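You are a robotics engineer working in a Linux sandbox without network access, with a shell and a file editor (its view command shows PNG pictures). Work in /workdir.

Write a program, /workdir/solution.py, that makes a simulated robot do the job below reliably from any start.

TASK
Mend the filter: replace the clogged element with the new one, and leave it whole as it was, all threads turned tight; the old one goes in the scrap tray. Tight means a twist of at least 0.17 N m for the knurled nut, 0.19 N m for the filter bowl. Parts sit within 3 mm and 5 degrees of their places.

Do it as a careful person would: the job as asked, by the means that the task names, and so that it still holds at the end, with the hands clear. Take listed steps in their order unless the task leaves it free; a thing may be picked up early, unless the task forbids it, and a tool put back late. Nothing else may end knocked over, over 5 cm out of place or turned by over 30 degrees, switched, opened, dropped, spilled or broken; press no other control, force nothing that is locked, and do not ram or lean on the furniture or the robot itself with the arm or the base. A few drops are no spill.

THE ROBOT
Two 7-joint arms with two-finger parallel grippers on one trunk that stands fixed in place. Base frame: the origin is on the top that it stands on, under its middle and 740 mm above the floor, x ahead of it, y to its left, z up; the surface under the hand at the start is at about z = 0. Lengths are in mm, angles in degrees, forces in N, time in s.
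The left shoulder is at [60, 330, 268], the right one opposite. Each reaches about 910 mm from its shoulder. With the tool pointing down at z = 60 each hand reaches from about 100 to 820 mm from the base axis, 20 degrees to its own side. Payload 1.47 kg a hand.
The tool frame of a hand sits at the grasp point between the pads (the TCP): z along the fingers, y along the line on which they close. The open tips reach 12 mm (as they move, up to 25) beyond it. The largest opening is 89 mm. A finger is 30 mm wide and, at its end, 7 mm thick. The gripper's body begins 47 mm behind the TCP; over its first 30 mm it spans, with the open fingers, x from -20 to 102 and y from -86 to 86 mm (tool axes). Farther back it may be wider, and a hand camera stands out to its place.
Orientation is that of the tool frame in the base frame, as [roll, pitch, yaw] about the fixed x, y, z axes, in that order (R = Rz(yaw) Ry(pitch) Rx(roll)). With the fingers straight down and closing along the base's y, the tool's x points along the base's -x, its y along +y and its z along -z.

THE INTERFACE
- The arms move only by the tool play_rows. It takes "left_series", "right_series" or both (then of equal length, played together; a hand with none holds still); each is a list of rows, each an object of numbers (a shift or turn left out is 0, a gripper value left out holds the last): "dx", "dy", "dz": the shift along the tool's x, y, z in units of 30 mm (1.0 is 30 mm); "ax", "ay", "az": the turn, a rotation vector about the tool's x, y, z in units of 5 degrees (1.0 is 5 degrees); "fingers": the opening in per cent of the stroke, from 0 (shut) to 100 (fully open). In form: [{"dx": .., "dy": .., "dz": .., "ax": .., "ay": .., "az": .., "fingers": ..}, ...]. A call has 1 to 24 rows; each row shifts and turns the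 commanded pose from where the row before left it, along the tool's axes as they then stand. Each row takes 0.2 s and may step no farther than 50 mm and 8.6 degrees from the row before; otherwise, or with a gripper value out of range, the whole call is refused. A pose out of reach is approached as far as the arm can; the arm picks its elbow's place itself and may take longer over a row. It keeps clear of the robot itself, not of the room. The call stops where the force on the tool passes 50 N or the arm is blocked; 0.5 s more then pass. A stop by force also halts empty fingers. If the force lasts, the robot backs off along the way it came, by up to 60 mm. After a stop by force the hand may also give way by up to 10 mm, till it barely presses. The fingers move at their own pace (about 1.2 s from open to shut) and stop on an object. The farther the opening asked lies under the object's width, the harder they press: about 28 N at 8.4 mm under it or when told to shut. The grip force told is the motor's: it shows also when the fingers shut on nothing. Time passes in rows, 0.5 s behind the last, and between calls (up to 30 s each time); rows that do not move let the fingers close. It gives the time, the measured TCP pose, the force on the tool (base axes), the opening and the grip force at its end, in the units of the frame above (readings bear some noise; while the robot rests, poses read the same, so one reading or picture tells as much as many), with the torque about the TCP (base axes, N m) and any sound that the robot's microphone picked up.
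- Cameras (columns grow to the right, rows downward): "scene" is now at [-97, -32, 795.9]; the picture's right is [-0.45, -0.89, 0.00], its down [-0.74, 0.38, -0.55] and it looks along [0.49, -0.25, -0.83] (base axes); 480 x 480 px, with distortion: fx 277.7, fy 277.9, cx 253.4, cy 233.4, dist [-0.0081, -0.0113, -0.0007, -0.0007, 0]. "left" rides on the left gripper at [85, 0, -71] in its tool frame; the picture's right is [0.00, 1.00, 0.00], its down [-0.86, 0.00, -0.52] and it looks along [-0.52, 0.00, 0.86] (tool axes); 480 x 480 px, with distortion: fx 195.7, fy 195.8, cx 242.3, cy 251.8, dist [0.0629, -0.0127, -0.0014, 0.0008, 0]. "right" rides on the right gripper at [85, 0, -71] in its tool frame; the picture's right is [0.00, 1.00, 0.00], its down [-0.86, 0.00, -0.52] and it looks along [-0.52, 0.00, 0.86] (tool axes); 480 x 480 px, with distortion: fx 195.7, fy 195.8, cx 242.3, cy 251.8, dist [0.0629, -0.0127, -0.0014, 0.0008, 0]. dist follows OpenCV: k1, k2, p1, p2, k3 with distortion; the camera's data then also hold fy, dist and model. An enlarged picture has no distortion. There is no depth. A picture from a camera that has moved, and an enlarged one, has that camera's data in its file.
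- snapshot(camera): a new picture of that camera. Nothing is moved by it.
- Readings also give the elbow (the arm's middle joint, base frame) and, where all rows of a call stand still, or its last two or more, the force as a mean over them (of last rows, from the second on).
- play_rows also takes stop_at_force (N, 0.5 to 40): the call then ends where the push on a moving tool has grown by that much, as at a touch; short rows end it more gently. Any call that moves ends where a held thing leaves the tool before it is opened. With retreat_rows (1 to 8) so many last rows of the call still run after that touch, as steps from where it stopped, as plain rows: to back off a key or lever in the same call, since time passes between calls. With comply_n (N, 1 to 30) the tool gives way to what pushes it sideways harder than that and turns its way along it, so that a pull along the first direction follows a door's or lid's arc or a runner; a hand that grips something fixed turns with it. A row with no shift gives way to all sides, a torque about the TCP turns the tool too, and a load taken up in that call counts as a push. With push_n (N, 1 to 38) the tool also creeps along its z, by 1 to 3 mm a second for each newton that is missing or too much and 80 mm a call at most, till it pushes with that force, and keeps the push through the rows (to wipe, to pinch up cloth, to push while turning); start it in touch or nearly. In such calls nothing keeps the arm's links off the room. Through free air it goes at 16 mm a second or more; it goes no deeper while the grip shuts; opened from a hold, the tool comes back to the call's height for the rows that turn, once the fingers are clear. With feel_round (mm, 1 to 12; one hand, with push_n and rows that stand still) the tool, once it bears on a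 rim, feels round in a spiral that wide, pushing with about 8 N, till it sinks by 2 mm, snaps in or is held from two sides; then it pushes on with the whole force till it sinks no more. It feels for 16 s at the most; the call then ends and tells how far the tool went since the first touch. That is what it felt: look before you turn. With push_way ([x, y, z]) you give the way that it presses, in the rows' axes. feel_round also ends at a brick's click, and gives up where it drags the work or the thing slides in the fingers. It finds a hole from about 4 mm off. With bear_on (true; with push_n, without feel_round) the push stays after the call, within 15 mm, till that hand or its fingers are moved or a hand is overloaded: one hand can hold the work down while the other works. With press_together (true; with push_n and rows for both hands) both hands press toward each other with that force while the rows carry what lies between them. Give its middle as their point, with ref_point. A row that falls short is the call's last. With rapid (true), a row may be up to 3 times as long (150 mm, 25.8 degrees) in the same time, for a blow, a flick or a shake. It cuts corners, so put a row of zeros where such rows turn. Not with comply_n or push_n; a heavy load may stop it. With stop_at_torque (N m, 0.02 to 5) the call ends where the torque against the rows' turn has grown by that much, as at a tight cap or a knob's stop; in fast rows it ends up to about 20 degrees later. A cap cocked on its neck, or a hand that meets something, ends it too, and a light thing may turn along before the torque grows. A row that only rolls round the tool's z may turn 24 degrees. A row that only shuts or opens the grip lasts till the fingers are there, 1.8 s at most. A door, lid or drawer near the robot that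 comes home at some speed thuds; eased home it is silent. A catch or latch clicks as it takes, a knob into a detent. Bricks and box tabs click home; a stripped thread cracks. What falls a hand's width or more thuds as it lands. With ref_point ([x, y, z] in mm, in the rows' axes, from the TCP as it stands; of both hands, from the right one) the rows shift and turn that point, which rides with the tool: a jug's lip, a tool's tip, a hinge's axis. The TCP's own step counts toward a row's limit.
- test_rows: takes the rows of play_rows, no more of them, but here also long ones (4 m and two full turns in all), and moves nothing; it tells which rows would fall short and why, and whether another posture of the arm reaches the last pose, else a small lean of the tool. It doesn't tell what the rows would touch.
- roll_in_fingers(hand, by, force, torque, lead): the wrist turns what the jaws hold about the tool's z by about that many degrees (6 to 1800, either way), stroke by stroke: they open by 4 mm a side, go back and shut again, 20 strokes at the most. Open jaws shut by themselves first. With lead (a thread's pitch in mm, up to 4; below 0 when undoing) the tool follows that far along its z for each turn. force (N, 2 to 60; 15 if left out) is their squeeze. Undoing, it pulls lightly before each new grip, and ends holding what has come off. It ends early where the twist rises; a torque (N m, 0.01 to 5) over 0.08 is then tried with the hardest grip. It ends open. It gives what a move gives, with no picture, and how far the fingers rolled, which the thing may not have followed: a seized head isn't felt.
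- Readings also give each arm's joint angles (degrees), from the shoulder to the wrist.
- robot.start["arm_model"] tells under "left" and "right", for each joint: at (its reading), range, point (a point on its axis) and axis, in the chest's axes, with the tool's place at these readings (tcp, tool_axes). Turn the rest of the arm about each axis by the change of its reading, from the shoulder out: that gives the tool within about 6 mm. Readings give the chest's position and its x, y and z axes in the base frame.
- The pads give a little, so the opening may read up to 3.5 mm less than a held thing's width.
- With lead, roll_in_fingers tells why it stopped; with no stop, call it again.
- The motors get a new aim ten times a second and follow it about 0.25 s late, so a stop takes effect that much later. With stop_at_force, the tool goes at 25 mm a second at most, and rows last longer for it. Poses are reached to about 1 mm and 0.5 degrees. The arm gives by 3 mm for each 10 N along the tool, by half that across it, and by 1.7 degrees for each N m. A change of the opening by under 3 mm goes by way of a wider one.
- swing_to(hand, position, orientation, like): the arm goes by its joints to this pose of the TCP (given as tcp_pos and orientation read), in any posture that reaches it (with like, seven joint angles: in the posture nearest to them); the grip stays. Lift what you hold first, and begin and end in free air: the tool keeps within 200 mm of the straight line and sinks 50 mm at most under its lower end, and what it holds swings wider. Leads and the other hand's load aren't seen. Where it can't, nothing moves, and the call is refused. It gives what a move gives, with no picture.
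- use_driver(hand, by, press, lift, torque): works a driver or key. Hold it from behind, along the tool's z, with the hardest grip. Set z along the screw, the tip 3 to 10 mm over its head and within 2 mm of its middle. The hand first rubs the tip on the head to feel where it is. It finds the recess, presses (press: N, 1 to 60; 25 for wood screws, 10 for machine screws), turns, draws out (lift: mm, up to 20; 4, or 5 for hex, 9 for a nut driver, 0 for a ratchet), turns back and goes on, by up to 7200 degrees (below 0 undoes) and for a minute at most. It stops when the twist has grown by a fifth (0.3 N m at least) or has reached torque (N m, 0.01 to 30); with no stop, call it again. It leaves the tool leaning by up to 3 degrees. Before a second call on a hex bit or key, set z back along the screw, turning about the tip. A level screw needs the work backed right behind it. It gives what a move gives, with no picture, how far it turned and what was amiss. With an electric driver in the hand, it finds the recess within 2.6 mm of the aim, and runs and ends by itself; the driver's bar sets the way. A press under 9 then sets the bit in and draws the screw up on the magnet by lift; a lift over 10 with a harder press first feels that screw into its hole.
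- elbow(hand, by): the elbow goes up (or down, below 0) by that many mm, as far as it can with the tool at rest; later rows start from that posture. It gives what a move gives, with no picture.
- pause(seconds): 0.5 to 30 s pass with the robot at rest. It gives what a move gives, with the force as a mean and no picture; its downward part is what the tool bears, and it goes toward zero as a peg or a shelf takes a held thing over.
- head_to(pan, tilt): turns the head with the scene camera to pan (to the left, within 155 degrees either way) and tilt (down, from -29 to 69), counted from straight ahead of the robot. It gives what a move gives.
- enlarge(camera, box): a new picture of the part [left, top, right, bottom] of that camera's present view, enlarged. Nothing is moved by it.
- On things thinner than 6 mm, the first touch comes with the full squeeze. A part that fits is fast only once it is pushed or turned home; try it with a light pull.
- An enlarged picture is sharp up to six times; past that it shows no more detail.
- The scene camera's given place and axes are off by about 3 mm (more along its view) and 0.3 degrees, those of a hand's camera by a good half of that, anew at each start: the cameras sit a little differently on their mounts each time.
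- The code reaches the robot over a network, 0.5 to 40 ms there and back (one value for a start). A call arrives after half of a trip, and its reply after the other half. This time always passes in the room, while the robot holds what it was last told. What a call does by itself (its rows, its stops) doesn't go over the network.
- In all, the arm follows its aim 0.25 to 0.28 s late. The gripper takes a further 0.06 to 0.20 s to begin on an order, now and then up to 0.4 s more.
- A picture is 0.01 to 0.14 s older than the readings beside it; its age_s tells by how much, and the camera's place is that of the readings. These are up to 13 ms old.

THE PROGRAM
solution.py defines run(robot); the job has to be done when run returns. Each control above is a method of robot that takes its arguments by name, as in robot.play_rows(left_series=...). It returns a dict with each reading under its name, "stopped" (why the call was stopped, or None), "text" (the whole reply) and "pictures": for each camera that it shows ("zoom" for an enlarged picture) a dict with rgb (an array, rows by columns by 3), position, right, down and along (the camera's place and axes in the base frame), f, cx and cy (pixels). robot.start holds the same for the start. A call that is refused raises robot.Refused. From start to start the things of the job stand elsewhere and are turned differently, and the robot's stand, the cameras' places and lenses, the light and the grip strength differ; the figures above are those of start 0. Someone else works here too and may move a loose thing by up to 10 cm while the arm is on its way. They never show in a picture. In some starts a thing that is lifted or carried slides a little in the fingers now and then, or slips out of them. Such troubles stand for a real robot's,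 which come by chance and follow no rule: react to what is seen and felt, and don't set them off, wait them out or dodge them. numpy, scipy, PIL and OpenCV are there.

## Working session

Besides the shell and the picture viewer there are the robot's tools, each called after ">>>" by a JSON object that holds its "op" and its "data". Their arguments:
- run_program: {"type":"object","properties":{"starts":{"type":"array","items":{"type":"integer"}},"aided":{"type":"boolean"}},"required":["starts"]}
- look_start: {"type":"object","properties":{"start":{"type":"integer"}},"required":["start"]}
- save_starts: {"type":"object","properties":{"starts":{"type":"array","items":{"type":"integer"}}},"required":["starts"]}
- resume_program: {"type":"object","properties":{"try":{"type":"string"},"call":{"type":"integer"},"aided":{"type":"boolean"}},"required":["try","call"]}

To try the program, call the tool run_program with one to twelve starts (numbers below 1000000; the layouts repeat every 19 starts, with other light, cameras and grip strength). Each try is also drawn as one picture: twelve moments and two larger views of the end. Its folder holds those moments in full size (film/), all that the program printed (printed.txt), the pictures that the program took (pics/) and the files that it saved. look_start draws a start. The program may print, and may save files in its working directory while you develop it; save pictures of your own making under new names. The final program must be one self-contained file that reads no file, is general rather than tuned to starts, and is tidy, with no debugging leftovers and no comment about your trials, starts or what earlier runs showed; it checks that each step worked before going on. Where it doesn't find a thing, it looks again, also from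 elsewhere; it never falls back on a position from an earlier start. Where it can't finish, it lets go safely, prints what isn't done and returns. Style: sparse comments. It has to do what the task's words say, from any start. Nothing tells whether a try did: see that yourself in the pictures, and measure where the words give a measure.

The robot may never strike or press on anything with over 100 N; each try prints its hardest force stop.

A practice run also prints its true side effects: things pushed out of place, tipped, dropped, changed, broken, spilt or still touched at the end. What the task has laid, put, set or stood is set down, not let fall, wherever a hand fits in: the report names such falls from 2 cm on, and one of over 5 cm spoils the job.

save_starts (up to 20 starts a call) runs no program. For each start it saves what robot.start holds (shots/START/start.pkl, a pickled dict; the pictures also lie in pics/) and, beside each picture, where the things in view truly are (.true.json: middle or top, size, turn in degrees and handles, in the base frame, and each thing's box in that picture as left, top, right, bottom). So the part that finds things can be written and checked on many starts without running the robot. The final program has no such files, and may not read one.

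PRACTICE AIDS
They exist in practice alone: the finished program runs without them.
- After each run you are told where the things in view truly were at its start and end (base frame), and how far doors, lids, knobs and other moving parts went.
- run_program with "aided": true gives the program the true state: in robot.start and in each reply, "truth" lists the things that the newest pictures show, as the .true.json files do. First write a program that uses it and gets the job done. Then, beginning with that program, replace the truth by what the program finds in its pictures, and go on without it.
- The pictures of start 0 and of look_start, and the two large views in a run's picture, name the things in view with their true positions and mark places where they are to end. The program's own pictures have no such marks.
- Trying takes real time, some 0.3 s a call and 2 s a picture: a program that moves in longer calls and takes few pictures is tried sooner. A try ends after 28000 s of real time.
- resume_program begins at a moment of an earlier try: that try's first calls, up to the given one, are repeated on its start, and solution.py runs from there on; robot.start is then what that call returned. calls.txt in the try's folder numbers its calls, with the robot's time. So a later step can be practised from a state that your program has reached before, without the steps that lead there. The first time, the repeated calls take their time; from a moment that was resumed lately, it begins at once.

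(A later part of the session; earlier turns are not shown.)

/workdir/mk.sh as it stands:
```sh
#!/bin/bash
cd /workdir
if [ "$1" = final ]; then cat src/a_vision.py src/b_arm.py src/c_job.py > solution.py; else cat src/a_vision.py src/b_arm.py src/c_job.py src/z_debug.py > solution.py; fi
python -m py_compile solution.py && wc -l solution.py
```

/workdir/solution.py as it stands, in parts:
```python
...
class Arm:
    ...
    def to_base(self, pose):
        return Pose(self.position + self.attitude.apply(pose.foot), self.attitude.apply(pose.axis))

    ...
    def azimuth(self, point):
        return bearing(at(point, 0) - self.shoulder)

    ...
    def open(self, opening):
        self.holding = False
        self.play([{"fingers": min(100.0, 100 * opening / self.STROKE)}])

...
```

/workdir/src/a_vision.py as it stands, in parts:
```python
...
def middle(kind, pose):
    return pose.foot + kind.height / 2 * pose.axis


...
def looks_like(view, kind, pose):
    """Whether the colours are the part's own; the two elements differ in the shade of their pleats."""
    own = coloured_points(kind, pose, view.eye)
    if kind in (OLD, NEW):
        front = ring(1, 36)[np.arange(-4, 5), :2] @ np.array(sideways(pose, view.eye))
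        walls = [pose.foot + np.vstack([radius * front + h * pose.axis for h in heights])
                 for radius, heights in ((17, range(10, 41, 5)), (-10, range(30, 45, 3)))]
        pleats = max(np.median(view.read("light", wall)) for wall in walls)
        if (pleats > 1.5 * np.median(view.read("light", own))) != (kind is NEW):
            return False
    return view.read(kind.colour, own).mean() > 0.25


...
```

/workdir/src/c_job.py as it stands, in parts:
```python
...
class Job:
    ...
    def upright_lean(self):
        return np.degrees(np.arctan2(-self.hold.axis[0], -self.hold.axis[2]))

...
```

```bash
cd /workdir && cat src/c_job.py
```

```text
# start: height of the foot where the thread takes; tight: the twist that the job asks for.
Thread = namedtuple("Thread", "pitch start tight")
THREADS = {NUT: Thread(1.0, 99.3, 0.17), BOWL: Thread(2.0, 40.3, 0.19)}
# The wrist's angle, from the arm's direction to the camera's, at the two ends of a stroke.
WOUND, UNWOUND = 105.0, -87.0
WRISTS, LEANS = range(-80, 131, 10), (0, 10, 20, 30)
# Between these two leans the hand tips a part by a quarter turn.
TIP_FROM, TIP_TO = 30.0, -60.0
CRUISE = 122.0
FILTER = ("block", "hoses", "stack")
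SURVEY = ((at((330, -290), 330), -10.0), (at((300, -110), 330), 20.0),
          (at((290, -400), 330), -10.0), (at((340, 20), 330), 30.0))


def hull(kind, pose, margin):
    toward, side = sideways(pose, pose.foot + [1.0, 2.0, 3.0])
    circle = ring(kind.radius + margin)[:, :2] @ np.array([toward, side])
    return np.vstack([pose.foot + circle + h * pose.axis for h in (-margin / 2, kind.height + margin / 2)])


def width_of(kind):
    return 2 * kind.radius


def grasp_point(kind, pose, yaw, lean):
    """The TCP for a grip across the part, with the pads' corners clear of what it rests on."""
    centre, tilt = middle(kind, pose), np.radians(abs(lean))
    half = kind.radius if is_lying(pose) else kind.height / 2
    above = max(0 if is_lying(pose) else half - kind.bite + 10, 1.5 - half + 10 * np.cos(tilt) + 15 * np.sin(tilt))
    return centre + above * UP - (tip_reach(width_of(kind)) - 10) * attitude(yaw, lean).apply(UP)


class Job:
    def __init__(self, robot):
        self.robot = robot
        self.arm, self.idle_arm = Arm(robot, "right"), Arm(robot, "left")
        self.white, self.mount = None, np.zeros(3)
        self.axis = self.tray = self.bench = None
        # The poses of the parts on the bench, and the heights of those on the filter.
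        self.loose = {}
        self.fitted = {kind: kind.seat for kind in (OLD, DISC, NUT, BOWL)}
        # The part last gripped, and its pose in the tool frame.
        self.held = self.hold = self.misreading = None
        self.taken = []

    # Looking

    def look(self):
        view = View(self.arm.snapshot(), self.white, self.mount)
        self.white = view.white
        return view

    def look_at(self, kind, pose, margin):
        return View(self.arm.zoom(hull(kind, pose, margin)), self.white, self.mount)

    def survey(self):
        left, aside = self.idle_arm, at((400, 320), 430)
        left.move(aside, left.yaw + left.azimuth(aside) - left.azimuth(left.aim), 0.0)
        self.rise(320.0)
        self.arm.swing(SURVEY[0][0], self.arm.yaw + 20)
        views = []
        for target, yaw in SURVEY:
            self.rise(260.0)
            self.arm.swing(target, yaw)
            views.append(self.look())
            trays = [tray for tray in map(find_tray, views) if tray is not None]
            if len(views) > 1 and trays and any(map(self.measure_filter, guess_filter(views))):
                self.tray = trays[0]
                self.bench = Bench(views, [self.axis, self.tray])
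                guesses = [guess for view in views for guess in guess_part(view, NEW, self.floor_at)]
                if guesses:
                    self.loose[NEW] = max(guesses, key=score_of)[0]
                return
        raise Stuck("the filter or the scrap tray wasn't found")

    def measure_filter(self, guess):
        """Look at the nut from four sides; that gives the filter's axis and the camera's true place."""
        arm, azimuth = self.arm, self.arm.azimuth(guess)
        self.rise(260.0)
        arm.swing(at(guess, 260), azimuth)
        xy, score = fit_stack(self.look_at(DISC, Pose(at(guess, 95), UP), 25), guess, 14)
        if score < 0.25:
            return False
        equations, values, weights = [], [], []
        for wrist, back in ((-85, 0), (10, 0), (95, 60), (110, 0)):
            arm.swing(at(xy - back * heading(azimuth - wrist)[:2], 165), azimuth - wrist)
            view = View(arm.zoom(hull(DISC, Pose(at(xy, 93), UP), 12)), self.white)
            seen, score = fit_stack(view, xy, 7)
            slant = (seen - view.eye[:2]) / (view.eye[2] - 105)
            equations.append(np.c_[np.eye(2), -(view.axes[:, :2] + view.axes[:, 2:] * slant).T])
            values.append(seen)
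            weights += [score / 0.25 if score > 0.3 else 0.0] * 2
        if np.count_nonzero(weights) < 6:
            return False
        weights = np.r_[weights, [0.4] * 3]
        found = np.linalg.lstsq(np.vstack(equations + [np.eye(5)[2:]]) * weights[:, None],
                                np.concatenate(values + [np.zeros(3)]) * weights, rcond=None)[0]
        self.axis, self.mount = found[:2], found[2:]
        return True

    def floor_at(self, xy):
        """The height on which a loose part would rest there, or None where it can't be."""
        if self.bench.read(self.bench.beyond, xy) > 70 or apart(xy, self.axis) < 45:
            return None
        return TRAY_FLOOR if apart(xy, self.tray) < 55 else 0.0

    def spot_part(self, kind, view):
        """The part's pose, if this wide view and an enlargement of it show the part."""
        guesses = [pose for pose, score in guess_part(view, kind, self.floor_at) if score > 0.2]
        while guesses:
            close, centre = self.look_at(kind, guesses[0], 22), middle(kind, guesses[0])
            pose, score = max((fit_resting(close, kind, guess, 6) for guess in guesses
                               if apart(middle(kind, guess), centre) < 30), key=score_of)
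            if score > 0.5:
                return pose
            guesses = [guess for guess in guesses if apart(middle(kind, guess), centre) >= 30]
        return None

    def find_on_rod(self, kind):
        """Look whether the part is on the filter, and note at what height."""
        arm, start = self.arm, Pose(at(self.axis, kind.seat + 6), UP)
        for wrist in (10, 100, -70):
            self.travel(at(self.axis, 170), arm.azimuth(self.axis) - wrist, 0.0, arm.STROKE)
            view = self.look_at(kind, start, 14)
            pose, score = fit_part(view, kind, start, np.array([UP, sideways(start, view.eye)[1]]), 9)
            if score > 0.42 and apart(pose.foot, self.axis) < 3 and looks_like(view, kind, pose):
                self.fitted[kind] = max(pose.foot[2], kind.seat)
                self.loose.pop(kind, None)
                return True
        return False

    def locate(self, kind):
        """Look for a part, first where it was last, then from other places."""
        arm = self.arm
        last = middle(kind, self.loose[kind]) if kind in self.loose else at(self.axis, 0)
        if kind in self.loose and apart(last, self.axis) < 20 and self.find_on_rod(kind):
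            return
        azimuth = np.clip(arm.azimuth(last), -25, 55)
        near = arm.shoulder + np.clip(apart(last, arm.shoulder), 280, 420) * heading(azimuth)
        stands = [(at(near, z), azimuth - wrist) for wrist, z in ((0, 215), (80, 250), (-70, 250))]
        for target, yaw in stands + list(SURVEY):
            self.travel(target, yaw, 0.0, arm.STROKE)
            pose = self.spot_part(kind, self.look())
            if pose is not None:
                self.loose[kind] = pose
                return
        if not self.find_on_rod(kind):
            raise Stuck(f"the {kind.name} wasn't found")

    def locate_tray(self):
        arm = self.arm
        for wrist, back in ((0, 70), (80, 80), (-70, 80), (0, 0), (110, 130), (-80, 130)):
            yaw = arm.azimuth(self.tray) - wrist
            stand = at(self.tray, 0) - back * heading(yaw)
            reach = np.clip(apart(stand, arm.shoulder), 240, 450)
            self.travel(at(arm.shoulder + reach * heading(max(arm.azimuth(stand), -35)), 270), yaw, 0.0)
            tray = find_tray(self.look())
            if tray is not None:
                self.tray = tray
                return
        raise Stuck("the scrap tray wasn't found")

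    def see_hold(self):
        """The held part's pose in the tool frame as the camera sees it, or None."""
        arm, kind = self.arm, self.held
        pose, across = arm.to_base(self.hold), arm.attitude.apply(Y)
        view = self.look_at(kind, pose, 10)
        ray = unit(middle(kind, pose) - view.eye)
        aside = unit(np.cross(across, ray))
        seen, score = fit_part(view, kind, pose, np.array([aside, across, ray]), 2.5, across)
        if score < 0.6:
            moved = fit_part(view, kind, pose, np.array([aside, ray, across]), 12, across, range(-24, 25, 4))[0]
            moved = fit_part(view, kind, moved, np.array([aside, across, ray]), 2, across)
            if moved[1] > score + 0.05:
                seen, score = moved
        return arm.to_tool(seen) if score > 0.35 else None

    def measure_hold(self, fresh=False):
        """Follow a slide in the fingers. A fresh grip is known, and shows how far the picture's reading is off."""
        seen = self.see_hold()
        if seen is None:
            return False
        seen = Pose(*(np.array(seen) * [1, 0, 1] - self.misreading))
        change = np.array(seen) - self.hold
        if fresh and np.linalg.norm(change[0]) < 4 and np.linalg.norm(change[1]) < 0.05:
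            self.misreading = change
        elif np.linalg.norm(change[0]) > 1.5 or np.linalg.norm(change[1]) > 0.035:
            self.hold = Pose(seen.foot, unit(seen.axis))
        return True

    # Planning

    def obstacles(self, but):
        """Upright cylinders (middle, radius, height) round the things on the bench."""
        things = {kind: (middle(kind, pose), kind.radius + kind.height / 2 * np.hypot(*pose.axis[:2]),
                         hull(kind, pose, 0)[:, 2].max()) for kind, pose in self.loose.items()}
        things["block"] = (self.axis, 52.0, BLOCK_HEIGHT + 10)
        things["hoses"] = (self.axis, 85.0, 25.0)
        things["stack"] = (self.axis, 28.0, 120.0) if BOWL in self.fitted else (self.axis, 18.0, 108.0)
        things["tray"] = (self.tray, 70.0, TRAY_HEIGHT)
        return [thing for name, thing in things.items() if name not in but]

    def crowding(self, tcp, yaw, lean, opening, things):
        """Zero where the hand has room all round; it grows as the hand comes near things."""
        points = tcp + attitude(yaw, lean).apply(hand_points(opening))
        gaps = [np.maximum(apart(points, xy) - radius, points[:, 2] - height).min() for xy, radius, height in things]
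        beyond = self.bench.read(self.bench.beyond, points)
        gaps.append(np.where(beyond > 0, (points[:, 2] - 1.5 * beyond) / 1.8, 99).min())
        return (np.maximum(22 - np.array(gaps), 0) ** 2).sum()

    def strain(self, tcp, yaw, lean):
        return sum(40 * self.arm.chain.posture(place, yaw, lean)[1] ** 2 for place in (tcp, at(tcp, 170)))

    def stances(self, xy, leans, wrists=WRISTS):
        """Yaws and leans for work at a place, each with a cost."""
        azimuth = self.arm.azimuth(xy)
        return [(0.2 * abs(wrist - 10) + 3 * abs(lean - leans[0]), azimuth - wrist, lean)
                for lean in leans for wrist in wrists]

    def grips(self, kind, pose):
        """The stances for gripping a loose part; those from which it can be stood up cost least."""
        if is_lying(pose):
            azimuth, found = self.arm.azimuth(pose.foot), []
            for way in (1, -1):
                wrist = wrapped(azimuth - bearing(way * pose.axis))
                tips = kind is not OLD and (way > 0 or kind is NEW)
                found += [(300 * (kind is not OLD) + 3 * lean - 390 * (tips and lean == TIP_FROM), azimuth - wrist, lean)
                          for lean in LEANS if -125 < wrist < 150]
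            return found
        if pose.axis[2] < 0:
            return self.stances(pose.foot, [TIP_FROM]) + [(300 + cost, *rest) for cost, *rest in
                                                          self.stances(pose.foot, LEANS[:-1])]
        return self.stances(pose.foot, [lean for lean in LEANS if lean >= self.least_lean(kind)])

    def least_lean(self, kind):
        """The old element is gripped with the lean that the arm needs to reach down into the tray."""
        if kind is not OLD:
            return 0
        return min(LEANS, key=lambda lean: 3 * lean + self.strain(at(self.tray, 40), self.arm.azimuth(self.tray), lean))

    def choose_spot(self, kind):
        """A bare place on the bench, near the filter, with room for the hand."""
        spots = lattice(400, 10) @ LEVEL + at(self.axis, 0)
        reach = apart(spots, self.arm.shoulder)
        cost = apart(spots, self.axis) + 20 * np.maximum(kind.radius + 30 - self.bench.read(self.bench.room, spots), 0)
        cost += 5 * (np.maximum(300 - reach, 0) + np.maximum(reach - 460, 0) + np.maximum(170 - spots[:, 0], 0))
        cost += 5 * np.maximum(self.axis[1] + 60 - spots[:, 1], 0)
        cost += 0.5 * self.bench.read(self.bench.beyond, spots[:, None] + ring(110)).mean(1)
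        others = [(self.axis, 230 if kind is BOWL else 140), (self.tray, 130)] + [(xy, 70) for xy in self.taken]
        others += [(pose.foot, 125 if BOWL in (kind, other) else 80) for other, pose in self.loose.items()
                   if other is not kind]
        for xy, distance in others:
            cost += 6 * np.maximum(distance - apart(spots, xy), 0)
        return spots[np.argmin(cost)]

    # Moving

    def cruise(self, lean):
        """The TCP's height at which the hand and its load pass over all things."""
        points = hand_points(0.0)
        if self.arm.holding:
            points = np.vstack([points, hull(self.held, self.hold, 0)])
        return CRUISE + 12 * (BOWL in self.fitted) - attitude(0, lean).apply(points)[:, 2].min()

    def rise(self, z):
        if self.arm.aim[2] < z - 2:
            self.arm.move(at(self.arm.aim, z), step=20.0)

    def travel(self, tcp, yaw, lean, opening=None):
        """Go over all things to a place above tcp."""
        arm = self.arm
        z = max(map(self.cruise, np.linspace(arm.lean, lean, 5)))
        self.rise(z)
        if opening and abs(opening - arm.reading("opening")) > 3:
            arm.open(opening)
        arm.swing(at(tcp, max(z, tcp[2])), yaw, lean)

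    def approach(self, tcp_for, stances, opening, but):
        """Travel over a place, in the stance within reach that leaves hand and arm most room."""
        things, best = self.obstacles(but), []
        for cost, yaw, lean in sorted((cost + self.crowding(tcp_for(yaw, lean), yaw, lean, opening, things), yaw, lean)
                                      for cost, yaw, lean in stances):
            if len(best) < 3 or cost < best[2][0]:
                best = sorted(best + [(cost + self.strain(tcp_for(yaw, lean), yaw, lean), yaw, lean)])
        for _, yaw, lean in best[:3]:
            try:
                self.travel(tcp_for(yaw, lean), yaw, lean, None if self.arm.holding else opening)
            except self.robot.Refused:
                continue
            if self.arm.can_reach(tcp_for(yaw, lean)):
                return
        raise Stuck("a place is out of the arm's reach")

    def sink(self, target, kind):
        if not self.arm.move(target, step=5.0, stop_at_force=8.0) and self.arm.position[2] > target[2] + 3:
            raise Setback(f"the hand met something at the {kind.name}")

    def grip(self, kind, pose):
        """From above the part, go down round it and shut the fingers."""
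        arm = self.arm
        self.sink(grasp_point(kind, pose, arm.yaw, arm.lean), kind)
        if not arm.shut(width_of(kind)):
            arm.open(width_of(kind) + 22)
            raise Setback(f"the fingers missed the {kind.name}")
        foot, axis = arm.to_tool(pose)
        self.held, self.hold = kind, Pose(foot * [1, 0, 1], unit(axis * [1, 0, 1]))
        self.misreading = np.zeros((2, 3))

    def pick_up(self, kind):
        arm, pose = self.arm, self.loose[kind]
        self.approach(lambda yaw, lean: grasp_point(kind, pose, yaw, lean), self.grips(kind, pose),
                      width_of(kind) + 22, [kind])
        self.sink(grasp_point(kind, pose, arm.yaw, arm.lean) + (kind.bite + 25) * UP, kind)
        seen, score = fit_resting(self.look_at(kind, pose, 13), kind, pose, 7)
        if score < 0.45 or abs(seen.axis @ pose.axis) < 0.99:
            raise Setback(f"the {kind.name} isn't where it was")
        self.loose[kind] = seen
        arm.move(at(grasp_point(kind, seen, arm.yaw, arm.lean), arm.aim[2]))
        self.grip(kind, seen)
        self.measure_hold(fresh=True)

    def release(self):
        self.arm.open(width_of(self.held) + 18)
        self.arm.move(self.arm.aim + (self.held.bite + 12) * UP, step=12.0)

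    def upright_lean(self):
        return np.degrees(np.arctan2(-self.hold.axis[0], -self.hold.axis[2]))

    def resting_lean(self, near):
        """The nearest lean at which the held part stands or lies level."""
        return near + (self.upright_lean() - near + 45) % 90 - 45

    def underside(self):
        return hull(self.held, self.arm.to_base(self.hold), 0)[:, 2].min()

    def over(self, spot, floor, yaw, lean):
        """The TCP at which the held part rests on a floor, with its middle over a spot."""
        turn = attitude(yaw, lean)
        return at(spot - turn.apply(middle(self.held, self.hold))[:len(spot)],
                  floor - turn.apply(hull(self.held, self.hold, 0))[:, 2].min())

    def carry_over(self, spot, floor, lean, but, wrists=WRISTS):
        self.approach(lambda yaw, lean: self.over(spot, floor + 3, yaw, lean), self.stances(spot, [lean], wrists),
                      width_of(self.held) + 18, but)

    def set_down(self, spot, floor):
        arm, kind = self.arm, self.held
        for height, step in ((30, 5.0), (-15, 1.5)):
            self.measure_hold()
            lean = self.resting_lean(arm.lean)
            if abs(lean - arm.lean) > 1:
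                arm.move(at(self.over(spot, floor, arm.yaw, lean), arm.aim[2]), lean=lean)
            if not arm.move(self.over(spot, floor + height, arm.yaw, arm.lean), step=step, stop_at_force=4.0):
                break
        else:
            raise Setback(f"the {kind.name} didn't touch down")
        self.measure_hold()
        if self.underside() > floor + 12:
            self.taken.append(spot)
            raise Setback(f"something is in the way of the {kind.name}")
        self.loose[kind] = arm.to_base(self.hold)
        self.release()

    def park(self):
        """Set the held part down on a bare spot; a tumbled one is tipped toward upright, or turned for a better grip."""
        arm, kind = self.arm, self.held
        lean, wrists = self.resting_lean(arm.lean), WRISTS
        tumble = wrapped(lean - self.upright_lean())
        if abs(tumble) > 45 and lean > TIP_FROM - 6 and (abs(tumble + 90) > 45 or kind is NEW):
            lean -= TIP_FROM - TIP_TO
        elif 45 < abs(tumble) < 135:
            wrists = (-80, -70, 100, 110)
        patch = np.vstack([ring(radius, 16) for radius in np.linspace(4, kind.radius + 12, 5)])
        for _ in range(4):
            spot = self.choose_spot(kind)
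            yaw = arm.azimuth(spot) - 50
            self.travel(spot - 55 * heading(yaw), yaw, max(arm.lean, 0.0))
            if self.look().read("plain", spot + patch).mean() > 0.85:
                self.carry_over(spot, 0.0, lean, [kind], wrists)
                return self.set_down(spot, 0.0)
            self.taken.append(spot)
        raise Stuck(f"there is no free place for the {kind.name}")

    # Working on the filter

    def foot_height(self):
        return self.arm.to_base(self.hold).foot[2]

    def grip_on_filter(self, kind, stances):
        pose = Pose(at(self.axis, self.fitted[kind]), UP)
        self.approach(lambda yaw, lean: grasp_point(kind, pose, yaw, lean), stances, width_of(kind) + 22, FILTER)
        self.grip(kind, pose)

    def regrip(self, kind, wrist):
        """Let go, turn the wrist back and grip the part again."""
        arm, pose = self.arm, Pose(at(self.axis, self.fitted[kind]), UP)
        arm.open(width_of(kind) + 12)
        arm.move(grasp_point(kind, pose, arm.yaw, 0.0), lean=0.0)
        arm.roll(arm.azimuth(self.axis) - wrist - arm.yaw)
        self.grip(kind, pose)

    def comes_off(self):
        """A light pull; a part that holds is left as it was."""
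        start = self.arm.aim
        if self.arm.move(start + 6 * UP, step=2.0, stop_at_force=6.0):
            return True
        self.arm.move(start)
        return False

    def unscrew(self, kind):
        thread = THREADS[kind]
        self.grip_on_filter(kind, self.stances(self.axis, [0.0], [WOUND]))
        for _ in range(30):
            self.arm.roll(WOUND - UNWOUND)
            self.fitted[kind] = min(self.fitted[kind] + thread.pitch * (WOUND - UNWOUND) / 360, thread.start)
            if self.fitted[kind] > kind.seat + 3 and self.comes_off():
                return
            self.regrip(kind, WOUND)
        raise Stuck(f"the {kind.name} doesn't come off")

    def take_off(self, kind):
        if kind in THREADS:
            self.unscrew(kind)
        else:
            self.grip_on_filter(kind, self.stances(self.axis, [self.least_lean(kind)], range(-30, 61, 10)))
        self.measure_hold(fresh=True)
        del self.fitted[kind]
        self.loose[kind] = Pose(at(self.axis, 0), UP)
        self.arm.move(self.arm.aim + (ROD_TOP + 8 - self.foot_height()) * UP, step=10.0)

    def lower_on(self, kind):
        """Lower the held part over the rod till it rests on its seat or thread."""
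        arm = self.arm
        rest = THREADS[kind].start if kind in THREADS else kind.seat
        if not self.measure_hold():
            raise Setback(f"the {kind.name} doesn't show in the fingers")
        arm.move(at(self.axis, CRUISE - 10), lean=self.upright_lean(), point=self.hold.foot)
        if rest < 60:
            arm.move(at(self.axis, rest + 22), point=self.hold.foot, step=5.0, stop_at_force=4.0)
        for slack in (1.0, 2.2, 2.2):
            self.measure_hold()
            arm.move(at(self.axis, self.foot_height() + 1), lean=self.upright_lean(), point=self.hold.foot)
            arm.move(at(self.axis, rest - 8), point=self.hold.foot, step=1.5, stop_at_force=4.0)
            self.measure_hold()
            if self.foot_height() < rest + slack:
                return
            arm.feel_down()
            if self.foot_height() < rest + 2.2:
                return
        raise Setback(f"the {kind.name} doesn't go on")

    def screw_on(self, kind):
        arm, thread = self.arm, THREADS[kind]
        self.hold = arm.to_tool(Pose(at(self.axis, self.foot_height()), UP))
        margin = 1.5
        for _ in range(30):
            start, yaw = arm.yaw, arm.azimuth(self.axis) - WOUND
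            level = max(self.fitted[kind] - thread.pitch * (start - yaw) / 360 - 0.5, kind.seat)
            free = arm.move(at(self.axis, level), yaw, point=self.hold.foot, stop_at_torque=0.12)
            self.fitted[kind] = max(self.fitted[kind] - thread.pitch * (start - arm.yaw) / 360, kind.seat)
            if not free:
                self.regrip(kind, -20.0)
                if arm.twist(margin * thread.tight, thread.pitch):
                    return
                margin = max(margin - 0.07, 1.15)
            self.regrip(kind, UNWOUND)
        raise Setback(f"the {kind.name} doesn't get tight")

    def put_on(self, kind):
        self.carry_over(self.axis, kind.seat, self.upright_lean(), [kind, *FILTER],
                        [UNWOUND] if kind in THREADS else WRISTS)
        self.lower_on(kind)
        del self.loose[kind]
        self.fitted[kind] = THREADS[kind].start if kind in THREADS else kind.seat
        if kind in THREADS:
            self.screw_on(kind)
        self.release()
        if not self.find_on_rod(kind):
            del self.fitted[kind]
            raise Setback(f"the {kind.name} isn't on the filter")
        if self.fitted[kind] > kind.seat + 3.5:
            raise Setback(f"the {kind.name} sits too high")
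        self.fitted[kind] = kind.seat

    # The steps

    def take(self, kind):
        if kind not in self.fitted:
            self.locate(kind)
        if kind in self.fitted:
            self.take_off(kind)
        else:
            self.pick_up(kind)

    def lay_aside(self, kind):
        if not self.arm.holding:
            self.take(kind)
        self.park()

    def discard_old(self):
        if not self.arm.holding:
            self.take(OLD)
        lean = self.resting_lean(self.arm.lean)
        self.locate_tray()
        spot = self.tray
        self.carry_over(spot, TRAY_FLOOR, lean, [OLD, "tray"])
        self.set_down(spot, TRAY_FLOOR)
        self.locate_tray()
        if apart(spot, self.tray) > 35:
            raise Setback("the scrap tray has been moved")

    def fit(self, kind):
        for _ in range(6):
            if self.arm.holding:
                self.park()
            self.take(kind)
            if abs(self.upright_lean()) < (7 if kind in THREADS else 40):
                return self.put_on(kind)
        raise Stuck(f"the {kind.name} can't be stood up")

    def attempt(self, step):
        for _ in range(12):
            try:
                return step()
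            except Setback as setback:
                print(f"Trying again: {setback}.")
                if self.held in self.fitted and self.arm.holding:
                    self.arm.open(width_of(self.held) + 18)
                elif self.held not in self.fitted and isinstance(setback, Slip):
                    self.loose[self.held] = Pose(at(self.arm.to_base(self.hold).foot, 0), UP)
        raise Stuck("too many tries")

    def withdraw(self):
        """Put down what the hand holds, and lift the hand clear."""
        for step in [self.park] * bool(self.arm.holding) + [lambda: self.rise(240.0)]:
            try:
                self.attempt(step)
            except (Stuck, self.robot.Refused) as trouble:
                print(f"The hand may not be clear: {trouble}.")


def run(robot):
    job = Job(robot)
    steps = [("find the filter and the tray", job.survey)]
    steps += [(f"take off the {kind.name}", partial(job.lay_aside, kind)) for kind in (BOWL, NUT, DISC)]
    steps += [("put the clogged element in the scrap tray", job.discard_old)]
    steps += [(f"fit the {kind.name}", partial(job.fit, kind)) for kind in (NEW, DISC, NUT, BOWL)]
    try:
        while steps:
            job.attempt(steps[0][1])
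            steps.pop(0)
        print("The filter is mended.")
    except (Stuck, robot.Refused) as trouble:
        print(f"Stopped: {trouble}. Not done: {'; '.join(name for name, _ in steps)}.")
    job.withdraw()
```

```bash
cd /workdir && cat src/z_debug.py; cat lg.py; cat post.py; cat pm.py
```

```text
import pickle, traceback, time
_run = run
np.set_printoptions(precision=1, suppress=True, linewidth=200)
LOG = open("log.txt", "w", buffering=1)
def log(*a): print(*a, file=LOG)
class Spy:
    def __init__(s, robot):
        s.robot, s.start, s.Refused, s.n, s.truth, s.t = robot, robot.start, robot.Refused, 0, {}, 0
        s.minelbow = 0; s.maxf = 0
    def __getattr__(s, name):
        f = getattr(s.robot, name)
        def call(**kw):
            s.n += 1
            r = f(**kw)
            if isinstance(r.get("truth"), list):
                s.truth.update({t["name"]: t for t in r["truth"] if "centre" in t})
            if name in ("snapshot", "enlarge"):
                pickle.dump({"pictures": r["pictures"], "truth": r.get("truth", [])}, open(f"p{s.n:04d}.pkl", "wb"))
                log(s.n, name, [(t["name"][:5], t["centre"], t["tilt"]) for t in r.get("truth", []) if "centre" in t and t["name"][:3] in ("new", "clo", "blu", "knu", "fil", "scr") and "plug" not in t["name"]])
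            elif "right_tcp_pos" in r:
                s.t = r["time_s"]
                extra = [l for l in r["text"].split("\n") if not l.startswith(("time_s", "left_", "right_", "chest", "head pan", "stopped")) and "allow a turn" not in l]
                log(s.n, name[:5], s.t, len(kw.get("right_series", [])), *r["right_tcp_pos"], "/", *r["right_orientation"], "F", *r["right_contact_force"], "Tz", r["right_wrist_torque"][2], "o", r["right_opening"], r["right_finger_force"], "J1", r["right_joint angles"][0], "el", r["right_elbow"][1], "|", (r["stopped"] or "")[:160], *[e[:200] for e in extra])
                s.minelbow = min(s.minelbow, r["right_elbow"][1]); s.maxf = max(s.maxf, np.linalg.norm(r["right_contact_force"]))
            else:
                log(s.n, name, r["text"][:200].replace("\n", " "))
            return r
        return call
def traced(cls, name):
    f = getattr(cls, name)
    def g(self, *a, **k):
        log(">>", name, *[x.name for x in a if isinstance(x, Kind)])
        r = f(self, *a, **k)
        if name == "measure_filter": log("   axis", self.axis, "mount", self.mount)
        elif name == "measure_hold": log("   hold", self.hold.foot, round(self.upright_lean(), 1), "mid", middle(self.held, self.arm.to_base(self.hold)), r)
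        elif name in ("grip",): log("   hold", self.hold.foot, round(self.upright_lean(), 1))
        elif r is not None: log("  ", name, "->", r)
        return r
    setattr(cls, name, g)
for n in "measure_filter locate measure_hold is_seated choose_stance choose_spot grip pick_up set_down park scrap unscrew take_off lower_on screw_on tighten put_on".split():
    traced(Job, n)
_fit_part, _fit_stack = fit_part, fit_stack
def fit_part(view, kind, *a, **k):
    r = _fit_part(view, kind, *a, **k); log("   fit", kind.name, middle(kind, r[0]), np.round(100 * r[0].axis), round(r[1], 2)); return r
def fit_stack(*a):
    r = _fit_stack(*a); log("   stack", r[0], round(r[1], 2)); return r
_print = print
def print(*a, **k):
    _print(*a, **k)
    if "file" not in k: _print("PRINT", *a, file=LOG)
def run(robot):
    spy = Spy(robot)
    try:
        _run(spy)
    except Exception:
        print(traceback.format_exc()[-900:])
    print("t", spy.t, "calls", spy.n, "elbow", spy.minelbow, "maxF", round(spy.maxf), "cpu", round(time.process_time()))
import sys,re
d,a,b=sys.argv[1],int(sys.argv[2]),int(sys.argv[3]); keep=sys.argv[4].split(',') if len(sys.argv)>4 else []
n=0
for l in open(f'runs/{d}/log.txt'):
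    m=re.match(r'(\d+) ',l)
    if m: n=int(m.group(1))
    if not a<=n<=b or 'choose_stance' in l or 'in reach' in l or l.startswith('>> choose_spot'): continue
    l=l.rstrip()
    if m and ('snapshot' in l or 'enlarge' in l):
        l=l.split('[')[0]+' '.join(x for x in re.findall(r"\('.*?\)",l) if any(k in x for k in keep))
    l=l.replace('play_ ','').replace('stopped in ','').replace(' (right hand)','').replace('the commanded pose is now the measured one','').replace("the commanded pose now lies on the row's line",'')
    l=re.sub(r'/ -?1[78]\d\.\d ','/ ',l); l=re.sub(r'\| $','',l)
    print(l[:175])
import sys,re,math
d,a,b=sys.argv[1],int(sys.argv[2]),int(sys.argv[3])
for l in open(f'runs/{d}/log.txt'):
    m=re.match(r'(\d+) (play_|pause|swing) (\S+) (\d+) (\S+) (\S+) (\S+) / (\S+) (\S+) (\S+) .* J1 (\S+) el (\S+) \|(.*)',l)
    if m and a<=int(m.group(1))<=b:
        x,y,z=map(float,m.groups()[4:7]); az=math.degrees(math.atan2(y+330,x-60)); r=math.hypot(x-60,y+330)
        print(m.group(1),m.group(2)[:2],'n',m.group(4),'az %.0f r %.0f z %.0f w %.0f p %.0f'%(az,r,z,(az-float(m.group(10))+180)%360-180,float(m.group(9))),'J1',m.group(11),'el',m.group(12),m.group(13)[28:70])
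import sys,pickle,glob
from PIL import Image, ImageDraw
out=sys.argv[1]; cols=int(sys.argv[2]); S=int(sys.argv[3]); fs=sys.argv[4:]
rows=(len(fs)+cols-1)//cols
W=Image.new('RGB',(S*cols,S*rows))
for i,f in enumerate(fs):
    if f.endswith('pkl'):
        r=pickle.load(open(f,'rb')); im=Image.fromarray(list(r['pictures'].values())[0]['rgb'])
    else: im=Image.open(f).convert('RGB')
    im=im.resize((S,S),Image.LANCZOS)
    ImageDraw.Draw(im).text((3,3),f[-32:],fill=(255,255,0))
    W.paste(im,(S*(i%cols),S*(i//cols)))
W.save(out)
```

```bash
cd /workdir && sed -i 's/pleats > 1.5 \* np.median/pleats > 1.08 * np.median/' src/a_vision.py && cat > src/z_debug.py <<'EOF'


import pickle, traceback, time
_run = run
np.set_printoptions(precision=1, suppress=True, linewidth=200)
LOG = open("log.txt", "w", buffering=1)
_print = print
def log(*a): _print(*a, file=LOG)
class Spy:
    def __init__(s, robot):
        s.robot, s.start, s.Refused, s.n, s.truth, s.t = robot, robot.start, robot.Refused, 0, {}, 0
        s.minelbow = 0; s.maxf = 0
    def __getattr__(s, name):
        f = getattr(s.robot, name)
        def call(**kw):
            s.n += 1
            try:
                r = f(**kw)
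            except s.Refused as e:
                log(s.n, name, "REFUSED", str(e)[:300], {k: v for k, v in kw.items() if "series" not in k})
                raise
            if isinstance(r.get("truth"), list):
                s.truth.update({t["name"]: t for t in r["truth"] if "centre" in t})
            if name in ("snapshot", "enlarge"):
                pickle.dump({"pictures": r["pictures"], "truth": r.get("truth", [])}, open(f"p{s.n:04d}.pkl", "wb"))
                log(s.n, name, [(t["name"][:5], t["centre"], t["tilt"]) for t in r.get("truth", []) if "centre" in t and t["name"][:3] in ("new", "clo", "blu", "knu", "fil", "scr") and "plug" not in t["name"]])
            elif "right_tcp_pos" in r:
                s.t = r["time_s"]
                extra = [l for l in r["text"].split("\n") if not l.startswith(("time_s", "left_", "right_", "chest", "head pan", "stopped")) and "allow a turn" not in l]
                j = r["right_joint angles"]
                log(s.n, name[:5], s.t, len(kw.get("right_series", [])), *r["right_tcp_pos"], "/", *r["right_orientation"], "F", *r["right_contact_force"], "Tz", r["right_wrist_torque"][2], "o", r["right_opening"], r["right_finger_force"], "J1", j[0], "el", r["right_elbow"][1], "|", (r["stopped"] or "")[:160], *[e[:200] for e in extra], "#", j, r["right_elbow"])
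                s.minelbow = min(s.minelbow, r["right_elbow"][1]); s.maxf = max(s.maxf, np.linalg.norm(r["right_contact_force"]))
            else:
                log(s.n, name, r["text"][:200].replace("\n", " "))
            return r
        return call
def traced(cls, name):
    f = getattr(cls, name)
    def g(self, *a, **k):
        log(">>", name, *[x.name for x in a if isinstance(x, Kind)])
        r = f(self, *a, **k)
        if name == "measure_filter": log("   axis", self.axis, "mount", self.mount)
        elif name == "measure_hold": log("   hold", self.hold.foot, round(self.upright_lean(), 1), "mid", middle(self.held, self.arm.to_base(self.hold)), r)
        elif name in ("grip",): log("   hold", self.hold.foot, round(self.upright_lean(), 1))
        elif name == "approach": log("   stance w", round(self.arm.azimuth(self.arm.aim) - self.arm.yaw), "lean", round(self.arm.lean))
        elif name == "locate_tray": log("   tray", self.tray)
        elif r is not None: log("  ", name, "->", r)
        return r
    setattr(cls, name, g)
for n in "measure_filter locate find_on_rod locate_tray measure_hold approach choose_spot grip pick_up set_down park unscrew take_off lower_on screw_on put_on".split():
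    traced(Job, n)
_fit_part, _fit_stack = fit_part, fit_stack
def fit_part(view, kind, *a, **k):
    r = _fit_part(view, kind, *a, **k); log("   fit", kind.name, middle(kind, r[0]), np.round(100 * r[0].axis), round(r[1], 2)); return r
def fit_stack(*a):
    r = _fit_stack(*a); log("   stack", r[0], round(r[1], 2)); return r
SAID = []
def print(*a, **k):
    log("PRINT", *a); SAID.append(" ".join(map(str, a)))
def run(robot):
    spy = Spy(robot)
    try:
        _run(spy)
    except Exception:
        log(traceback.format_exc()); SAID.append(traceback.format_exc()[-400:])
    _print("retries", sum("Trying" in s for s in SAID), [s[:130] if "Error" not in s else s for s in SAID if "Trying" not in s], "t", spy.t, "n", spy.n, "el", spy.minelbow, "cpu", round(time.process_time()))
EOF
./mk.sh && python -m pyflakes solution.py 2>/dev/null | head; awk 'length>120 {print FILENAME": "FNR}' src/[abc]*.py
```

```text
1242 solution.py
src/c_job.py: 229
src/c_job.py: 367
```

>>> {"op": "run_program", "data": {"starts": [0,12,18], "aided": true}}

```text
start 0: the program ran to its end; ended at 727 s after 493 calls; force stops 0; side effects: none; picture: runs/020_start0/film.png
truly, at the start (base frame, mm): new element middle [438.0, -54.0, 25.0], turned 176.0 degrees; blue end disc middle [335.0, -205.0, 89.0], turned -90.0 degrees; knurled nut middle [335.0, -205.0, 101.0], turned -90.0 degrees; filter bowl middle [335.0, -205.0, 77.0], turned -90.0 degrees; clogged element middle [335.0, -205.0, 59.0], turned -90.0 degrees; scrap tray top [325.0, -395.0, 4.0], turned -90.0 degrees; scrap tray middle [325.0, -395.0, 15.0], turned -90.0 degrees; leaflet middle [596.0, -171.0, 133.0], turned -88.0 degrees; yellow plug middle [367.0, 199.0, 6.0], turned -180.0 degrees
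truly, at the end (base frame, mm): new element middle [335.0, -204.0, 59.0], turned -75.0 degrees; blue end disc middle [335.0, -205.0, 88.0], turned 177.0 degrees; knurled nut middle [335.0, -205.0, 100.0], turned -18.0 degrees; filter bowl middle [335.0, -205.0, 77.0], turned -12.0 degrees; clogged element middle [326.0, -394.0, 29.0], turned -128.0 degrees; scrap tray top [325.0, -395.0, 4.0], turned -90.0 degrees; scrap tray middle [325.0, -395.0, 15.0], turned -90.0 degrees; leaflet middle [596.0, -171.0, 133.0], turned -88.0 degrees; blue plug middle [331.0, 299.0, 7.0], turned -180.0 degrees; wiring chart middle [624.0, 465.0, 133.0], turned -90.0 degrees; yellow plug middle [367.0, 199.0, 6.0], turned -180.0 degrees; purple plug middle [296.0, 251.0, 7.0], turned -180.0 degrees; red plug middle [262.0, 281.0, 6.0], turned 180.0 degrees
retries 1 ['The filter is mended.'] t 727.3 n 493 el -338.6 cpu 46

start 12: the program ran to its end; ended at 639 s after 481 calls; force stops 0; side effects: none; picture: runs/020_start12/film.png
truly, at the start (base frame, mm): new element middle [311.0, -62.0, 25.0], turned 92.0 degrees; blue end disc middle [335.0, -305.0, 89.0], turned -90.0 degrees; knurled nut middle [335.0, -305.0, 101.0], turned -90.0 degrees; filter bowl middle [335.0, -305.0, 77.0], turned -90.0 degrees; clogged element middle [335.0, -305.0, 59.0], turned -90.0 degrees; scrap tray top [325.0, -495.0, 4.0], turned -90.0 degrees; leaflet middle [555.0, -328.0, 133.0], turned -77.0 degrees; scrap tray middle [325.0, -495.0, 15.0], turned -90.0 degrees; yellow plug middle [367.0, 99.0, 6.0], turned -180.0 degrees; purple plug middle [296.0, 151.0, 7.0], turned -180.0 degrees; green plug middle [227.0, 121.0, 6.0], turned 180.0 degrees; blue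 plug middle [331.0, 199.0, 7.0], turned -180.0 degrees; red plug middle [262.0, 181.0, 6.0], turned 180.0 degrees
truly, at the end (base frame, mm): new element middle [335.0, -305.0, 59.0], turned 50.0 degrees; blue end disc middle [335.0, -305.0, 89.0], turned -80.0 degrees; knurled nut middle [324.0, -169.0, 13.0], turned -169.0 degrees; filter bowl middle [185.0, -57.0, 43.0], turned -52.0 degrees; clogged element middle [325.0, -496.0, 29.0], turned -127.0 degrees; scrap tray top [325.0, -495.0, 4.0], turned -90.0 degrees; leaflet middle [555.0, -328.0, 133.0], turned -77.0 degrees; yellow plug middle [367.0, 99.0, 6.0], turned -180.0 degrees; green plug middle [227.0, 121.0, 6.0], turned 180.0 degrees; purple plug middle [296.0, 151.0, 7.0], turned -180.0 degrees; scrap tray middle [325.0, -495.0, 15.0], turned -90.0 degrees; wiring chart middle [624.0, 365.0, 133.0], turned -90.0 degrees; red plug middle [262.0, 181.0, 6.0], turned 180.0 degrees; blue plug middle [331.0, 199.0, 7.0], turned -180.0 degrees
retries 12 ['Stopped: too many tries. Not done: fit the knurled nut; fit the filter bowl.'] t 638.9 n 481 el -345.6 cpu 47

start 18: the program ran to its end; ended at 352 s after 256 calls; force stops 0; side effects: none; picture: runs/020_start18/film.png
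truly, at the start (base frame, mm): new element middle [107.0, -35.0, 25.0], turned 30.0 degrees; blue end disc middle [235.0, -155.0, 89.0], turned -90.0 degrees; knurled nut middle [235.0, -155.0, 101.0], turned -90.0 degrees; filter bowl middle [235.0, -155.0, 77.0], turned -90.0 degrees; clogged element middle [235.0, -155.0, 59.0], turned -90.0 degrees; scrap tray top [225.0, -345.0, 4.0], turned -90.0 degrees; leaflet middle [453.0, -253.0, 133.0], turned -79.0 degrees; scrap tray middle [225.0, -345.0, 15.0], turned -90.0 degrees
truly, at the end (base frame, mm): new element middle [107.0, -35.0, 25.0], turned 30.0 degrees; blue end disc middle [195.0, -16.0, 5.0], turned 172.0 degrees; knurled nut middle [348.0, 16.0, 8.0], turned -76.0 degrees; filter bowl middle [235.0, 76.0, 43.0], turned -94.0 degrees; clogged element middle [234.0, -344.0, 29.0], turned -170.0 degrees; scrap tray top [225.0, -345.0, 4.0], turned -90.0 degrees; green plug middle [127.0, 271.0, 6.0], turned 180.0 degrees; yellow plug middle [267.0, 249.0, 6.0], turned -180.0 degrees; purple plug middle [196.0, 301.0, 7.0], turned -180.0 degrees; red plug middle [162.0, 331.0, 6.0], turned 180.0 degrees; wiring chart middle [524.0, 515.0, 133.0], turned -90.0 degrees; blue plug middle [231.0, 349.0, 7.0], turned -180.0 degrees
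retries 1 ["Stopped: a place is out of the arm's reach. Not done: fit the new element; fit the blue end disc; fit the knurled nut; fit the fil"] t 352.5 n 256 el -443.2 cpu 22
```

```bash
cd /workdir && sed -i 's/    l=l.rstrip()/    l=l.rstrip().split(" # ")[0]/' lg.py && for r in 020_start0 020_start12 020_start18; do echo $r; grep -n -B1 PRINT runs/$r/log.txt | cut -c1-150 | head -40; done
```

```text
020_start0
486-   fit blue end disc [188.4 -37.7   4.5] [  0.   0. 100.] 0.08
487:PRINT Trying again: the blue end disc isn't where it was.
--
817-   find_on_rod -> True
818:PRINT The filter is mended.
020_start12
576-   fit knurled nut [ 322.6 -172.5    7.5] [   0.    0. -100.] 0.3
577:PRINT Trying again: the knurled nut isn't where it was.
--
597-   fit knurled nut [ 322.1 -171.7    7.5] [   0.    0. -100.] 0.27
598:PRINT Trying again: the knurled nut isn't where it was.
--
618-   fit knurled nut [ 322.1 -172.1    7.5] [   0.    0. -100.] 0.32
619:PRINT Trying again: the knurled nut isn't where it was.
--
639-   fit knurled nut [ 322.7 -171.9    7.5] [   0.    0. -100.] 0.33
640:PRINT Trying again: the knurled nut isn't where it was.
--
660-   fit knurled nut [ 322.3 -171.9    7.5] [   0.    0. -100.] 0.31
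661:PRINT Trying again: the knurled nut isn't where it was.
--
681-   fit knurled nut [ 322.6 -172.7    7.5] [   0.    0. -100.] 0.32
682:PRINT Trying again: the knurled nut isn't where it was.
--
702-   fit knurled nut [ 322.7 -172.7    7.5] [   0.    0. -100.] 0.32
703:PRINT Trying again: the knurled nut isn't where it was.
--
723-   fit knurled nut [ 322.3 -172.6    7.5] [   0.    0. -100.] 0.27
724:PRINT Trying again: the knurled nut isn't where it was.
--
744-   fit knurled nut [ 322.4 -172.7    7.5] [   0.    0. -100.] 0.27
745:PRINT Trying again: the knurled nut isn't where it was.
--
765-   fit knurled nut [ 322.5 -172.     7.5] [   0.    0. -100.] 0.29
766:PRINT Trying again: the knurled nut isn't where it was.
--
786-   fit knurled nut [ 322.6 -172.5    7.5] [   0.    0. -100.] 0.3
787:PRINT Trying again: the knurled nut isn't where it was.
--
807-   fit knurled nut [ 322.4 -172.6    7.5] [   0.    0. -100.] 0.32
808:PRINT Trying again: the knurled nut isn't where it was.
809:PRINT Stopped: too many tries. Not done: fit the knurled nut; fit the filter bowl.
020_start18
384-242 play_ 338.1 15 240.1 83.7 111.8 / -179.9 29.9 102.1 F -0.7 -0.8 2.0 Tz 0.05 o 57.8 0.4 J1 -72.2 el -142.9 | stopped in row 11 (right hand): th
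385:PRINT Trying again: the hand met something at the new element.
--
403-255 swing_to REFUSED it found no way there; nothing moved {'hand': 'right', 'position': [35.878789848786084, 10.832015362484128, 149.3143324327889
404:PRINT Stopped: a place is out of the arm's reach. Not done: fit the new element; fit the blue end disc; fit the knurled nut; fit the filter bowl.
```

```bash
cd /workdir && python lg.py 020_start18 225 256 new; echo; grep -n "knurled nut" runs/020_start12/log.txt | grep ">>" | head -12
```

```text
225 318.1 1 239.4 -344.5 53.1 / 22.0 -4.7 F 0.0 0.1 0.2 Tz 0.0 o 54.0 0.0 J1 -41.8 el -252.3 
226 319.3 3 238.8 -343.9 89.5 / 21.9 -4.7 F -0.1 -0.8 0.1 Tz -0.02 o 54.0 0.0 J1 -38.9 el -229.7 
>> locate_tray
227 320.6 4 239.0 -344.9 148.3 / 21.9 -4.7 F 0.3 0.8 0.2 Tz -0.01 o 54.0 0.1 J1 -38.3 el -209.7 
228 swing 321.6 0 269.3 -346.8 209.8 / 11.0 -4.6 F -0.6 0.2 -0.2 Tz -0.04 o 54.0 0.1 J1 -36.5 el -197.6 
229 swing 322.7 0 299.3 -349.3 270.7 / 0.0 -4.6 F -0.5 -1.5 0.2 Tz 0.04 o 54.0 0.0 J1 -35.7 el -194.5 
230 snapshot ('new e', [107.0, -35.0, 25.0], 0)
   tray [ 230.2 -343.5]
>> locate new element
231 324.1 1 299.2 -349.3 270.4 / 0.0 -4.6 F 0.5 0.5 0.1 Tz 0.04 o 88.7 0.1 J1 -35.7 el -194.5 
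232 swing 325.2 0 340.5 -278.5 256.2 / 0.3 10.4 F 0.2 0.8 0.0 Tz -0.02 o 88.7 0.1 J1 -26.4 el -230.4 
233 swing 326.2 0 358.8 -189.4 242.9 / 0.2 25.4 F 0.6 0.9 0.1 Tz -0.01 o 88.7 0.1 J1 -21.4 el -247.7 
234 swing 327.4 0 346.8 -88.0 228.5 / 0.0 40.3 F -0.5 0.1 0.5 Tz 0.01 o 88.7 0.1 J1 -21.7 el -243.6 
235 swing 328.7 0 300.5 14.2 214.5 / 0.1 54.8 F 0.2 0.2 -0.1 Tz -0.01 o 88.7 0.1 J1 -20.5 el -244.4 
236 snapshot ('new e', [107.0, -35.0, 25.0], 0)
237 enlarge ('new e', [107.0, -35.0, 25.0], 0)
   fit new element [241.6  76.4  18. ] [-21.  98.   0.] 0.57
   fit new element [250.5  74.8  25. ] [  0.   0. 100.] 0.31
>> pick_up new element
>> approach
238 332.3 1 300.8 13.8 214.6 / 0.1 54.8 F 0.0 -0.3 -0.1 Tz 0.01 o 57.8 0.0 J1 -20.5 el -244.9 
239 swing 333.8 0 272.7 50.5 182.4 / 15.2 78.5 F -0.1 1.1 0.5 Tz 0.01 o 57.8 0.0 J1 -47.8 el -181.2 
240 swing 335.4 0 240.5 83.3 150.6 / 29.9 102.0 F 0.1 -0.7 -0.1 Tz -0.01 o 57.8 0.1 J1 -72.2 el -160.4 
   stance w -35 lean 30
242 338.1 15 240.1 83.7 111.8 / 29.9 102.1 F -0.7 -0.8 2.0 Tz 0.05 o 57.8 0.4 J1 -72.2 el -142.9 | row 11: the force on the tool changed by as much as was asked; , as far alon
PRINT Trying again: the hand met something at the new element.
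>> locate new element
243 339.0 2 239.2 81.6 149.3 / 29.8 102.0 F 0.0 0.3 -0.1 Tz 0.01 o 57.8 0.0 J1 -70.2 el -157.1 
244 340.4 1 239.1 82.0 149.5 / 29.8 102.0 F 0.7 0.9 0.4 Tz 0.01 o 88.7 0.1 J1 -70.2 el -157.1 
245 swing 342.0 0 273.1 49.8 182.5 / 15.1 78.5 F 0.3 0.3 -0.2 Tz 0.0 o 88.7 0.1 J1 -47.4 el -185.6 
246 swing 343.6 0 300.9 14.0 215.3 / -0.1 55.0 F 0.8 -0.3 1.4 Tz 0.02 o 88.7 0.1 J1 -20.5 el -248.6 
247 snapshot ('new e', [107.0, -35.0, 25.0], 0)
248 enlarge ('new e', [107.0, -35.0, 25.0], 0)
   fit new element [36.6  8.5 18. ] [-31.  95.   0.] 0.78
   fit new element [35.2  0.6 25. ] [  0.   0. 100.] 0.31
>> pick_up new element
>> approach
249 346.9 1 300.9 14.0 215.2 / 0.0 55.1 F 0.1 -0.6 -0.1 Tz -0.02 o 58.1 0.1 J1 -20.5 el -246.4 
250 swing 348.1 0 206.8 34.1 192.2 / -0.2 72.9 F 0.0 -0.2 -0.3 Tz 0.0 o 58.1 0.0 J1 -1.6 el -277.5 
251 swing 349.4 0 116.8 31.5 169.0 / 0.2 90.3 F -0.2 0.0 0.2 Tz 0.01 o 58.1 0.0 J1 21.5 el -331.0 
252 swing_to REFUSED it found no way there; nothing moved {'hand': 'right', 'position': [36.64347178054814, 8.47706901097797, 146.25863986500215], 'orientation': [180.0, 0.0, 
253 swing 350.7 0 75.5 25.9 159.8 / 15.1 98.9 F 1.2 0.3 -0.1 Tz 0.03 o 58.1 0.2 J1 8.0 el -293.1 
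254 swing_to REFUSED it found no way there; nothing moved {'hand': 'right', 'position': [34.44165791173585, 15.257866780198299, 150.50859838434977], 'orientation': [180.0, 29.
255 swing_to REFUSED it found no way there; nothing moved {'hand': 'right', 'position': [35.878789848786084, 10.832015362484128, 149.31433243278894], 'orientation': [180.0, 10
PRINT Stopped: a place is out of the arm's reach. Not done: fit the new element; fit the blue end disc; fit the knurled nut; fit the filter bowl.
256 352.5 5 73.1 26.3 241.5 / 14.9 98.9 F -0.5 0.0 0.6 Tz 0.02 o 58.1 0.1 J1 15.0 el -313.2 

123:>> take_off knurled nut
124:>> unscrew knurled nut
133:>> grip knurled nut
141:>> grip knurled nut
149:>> grip knurled nut
157:>> grip knurled nut
165:>> grip knurled nut
173:>> grip knurled nut
183:>> grip knurled nut
193:>> grip knurled nut
203:>> grip knurled nut
213:>> grip knurled nut
```

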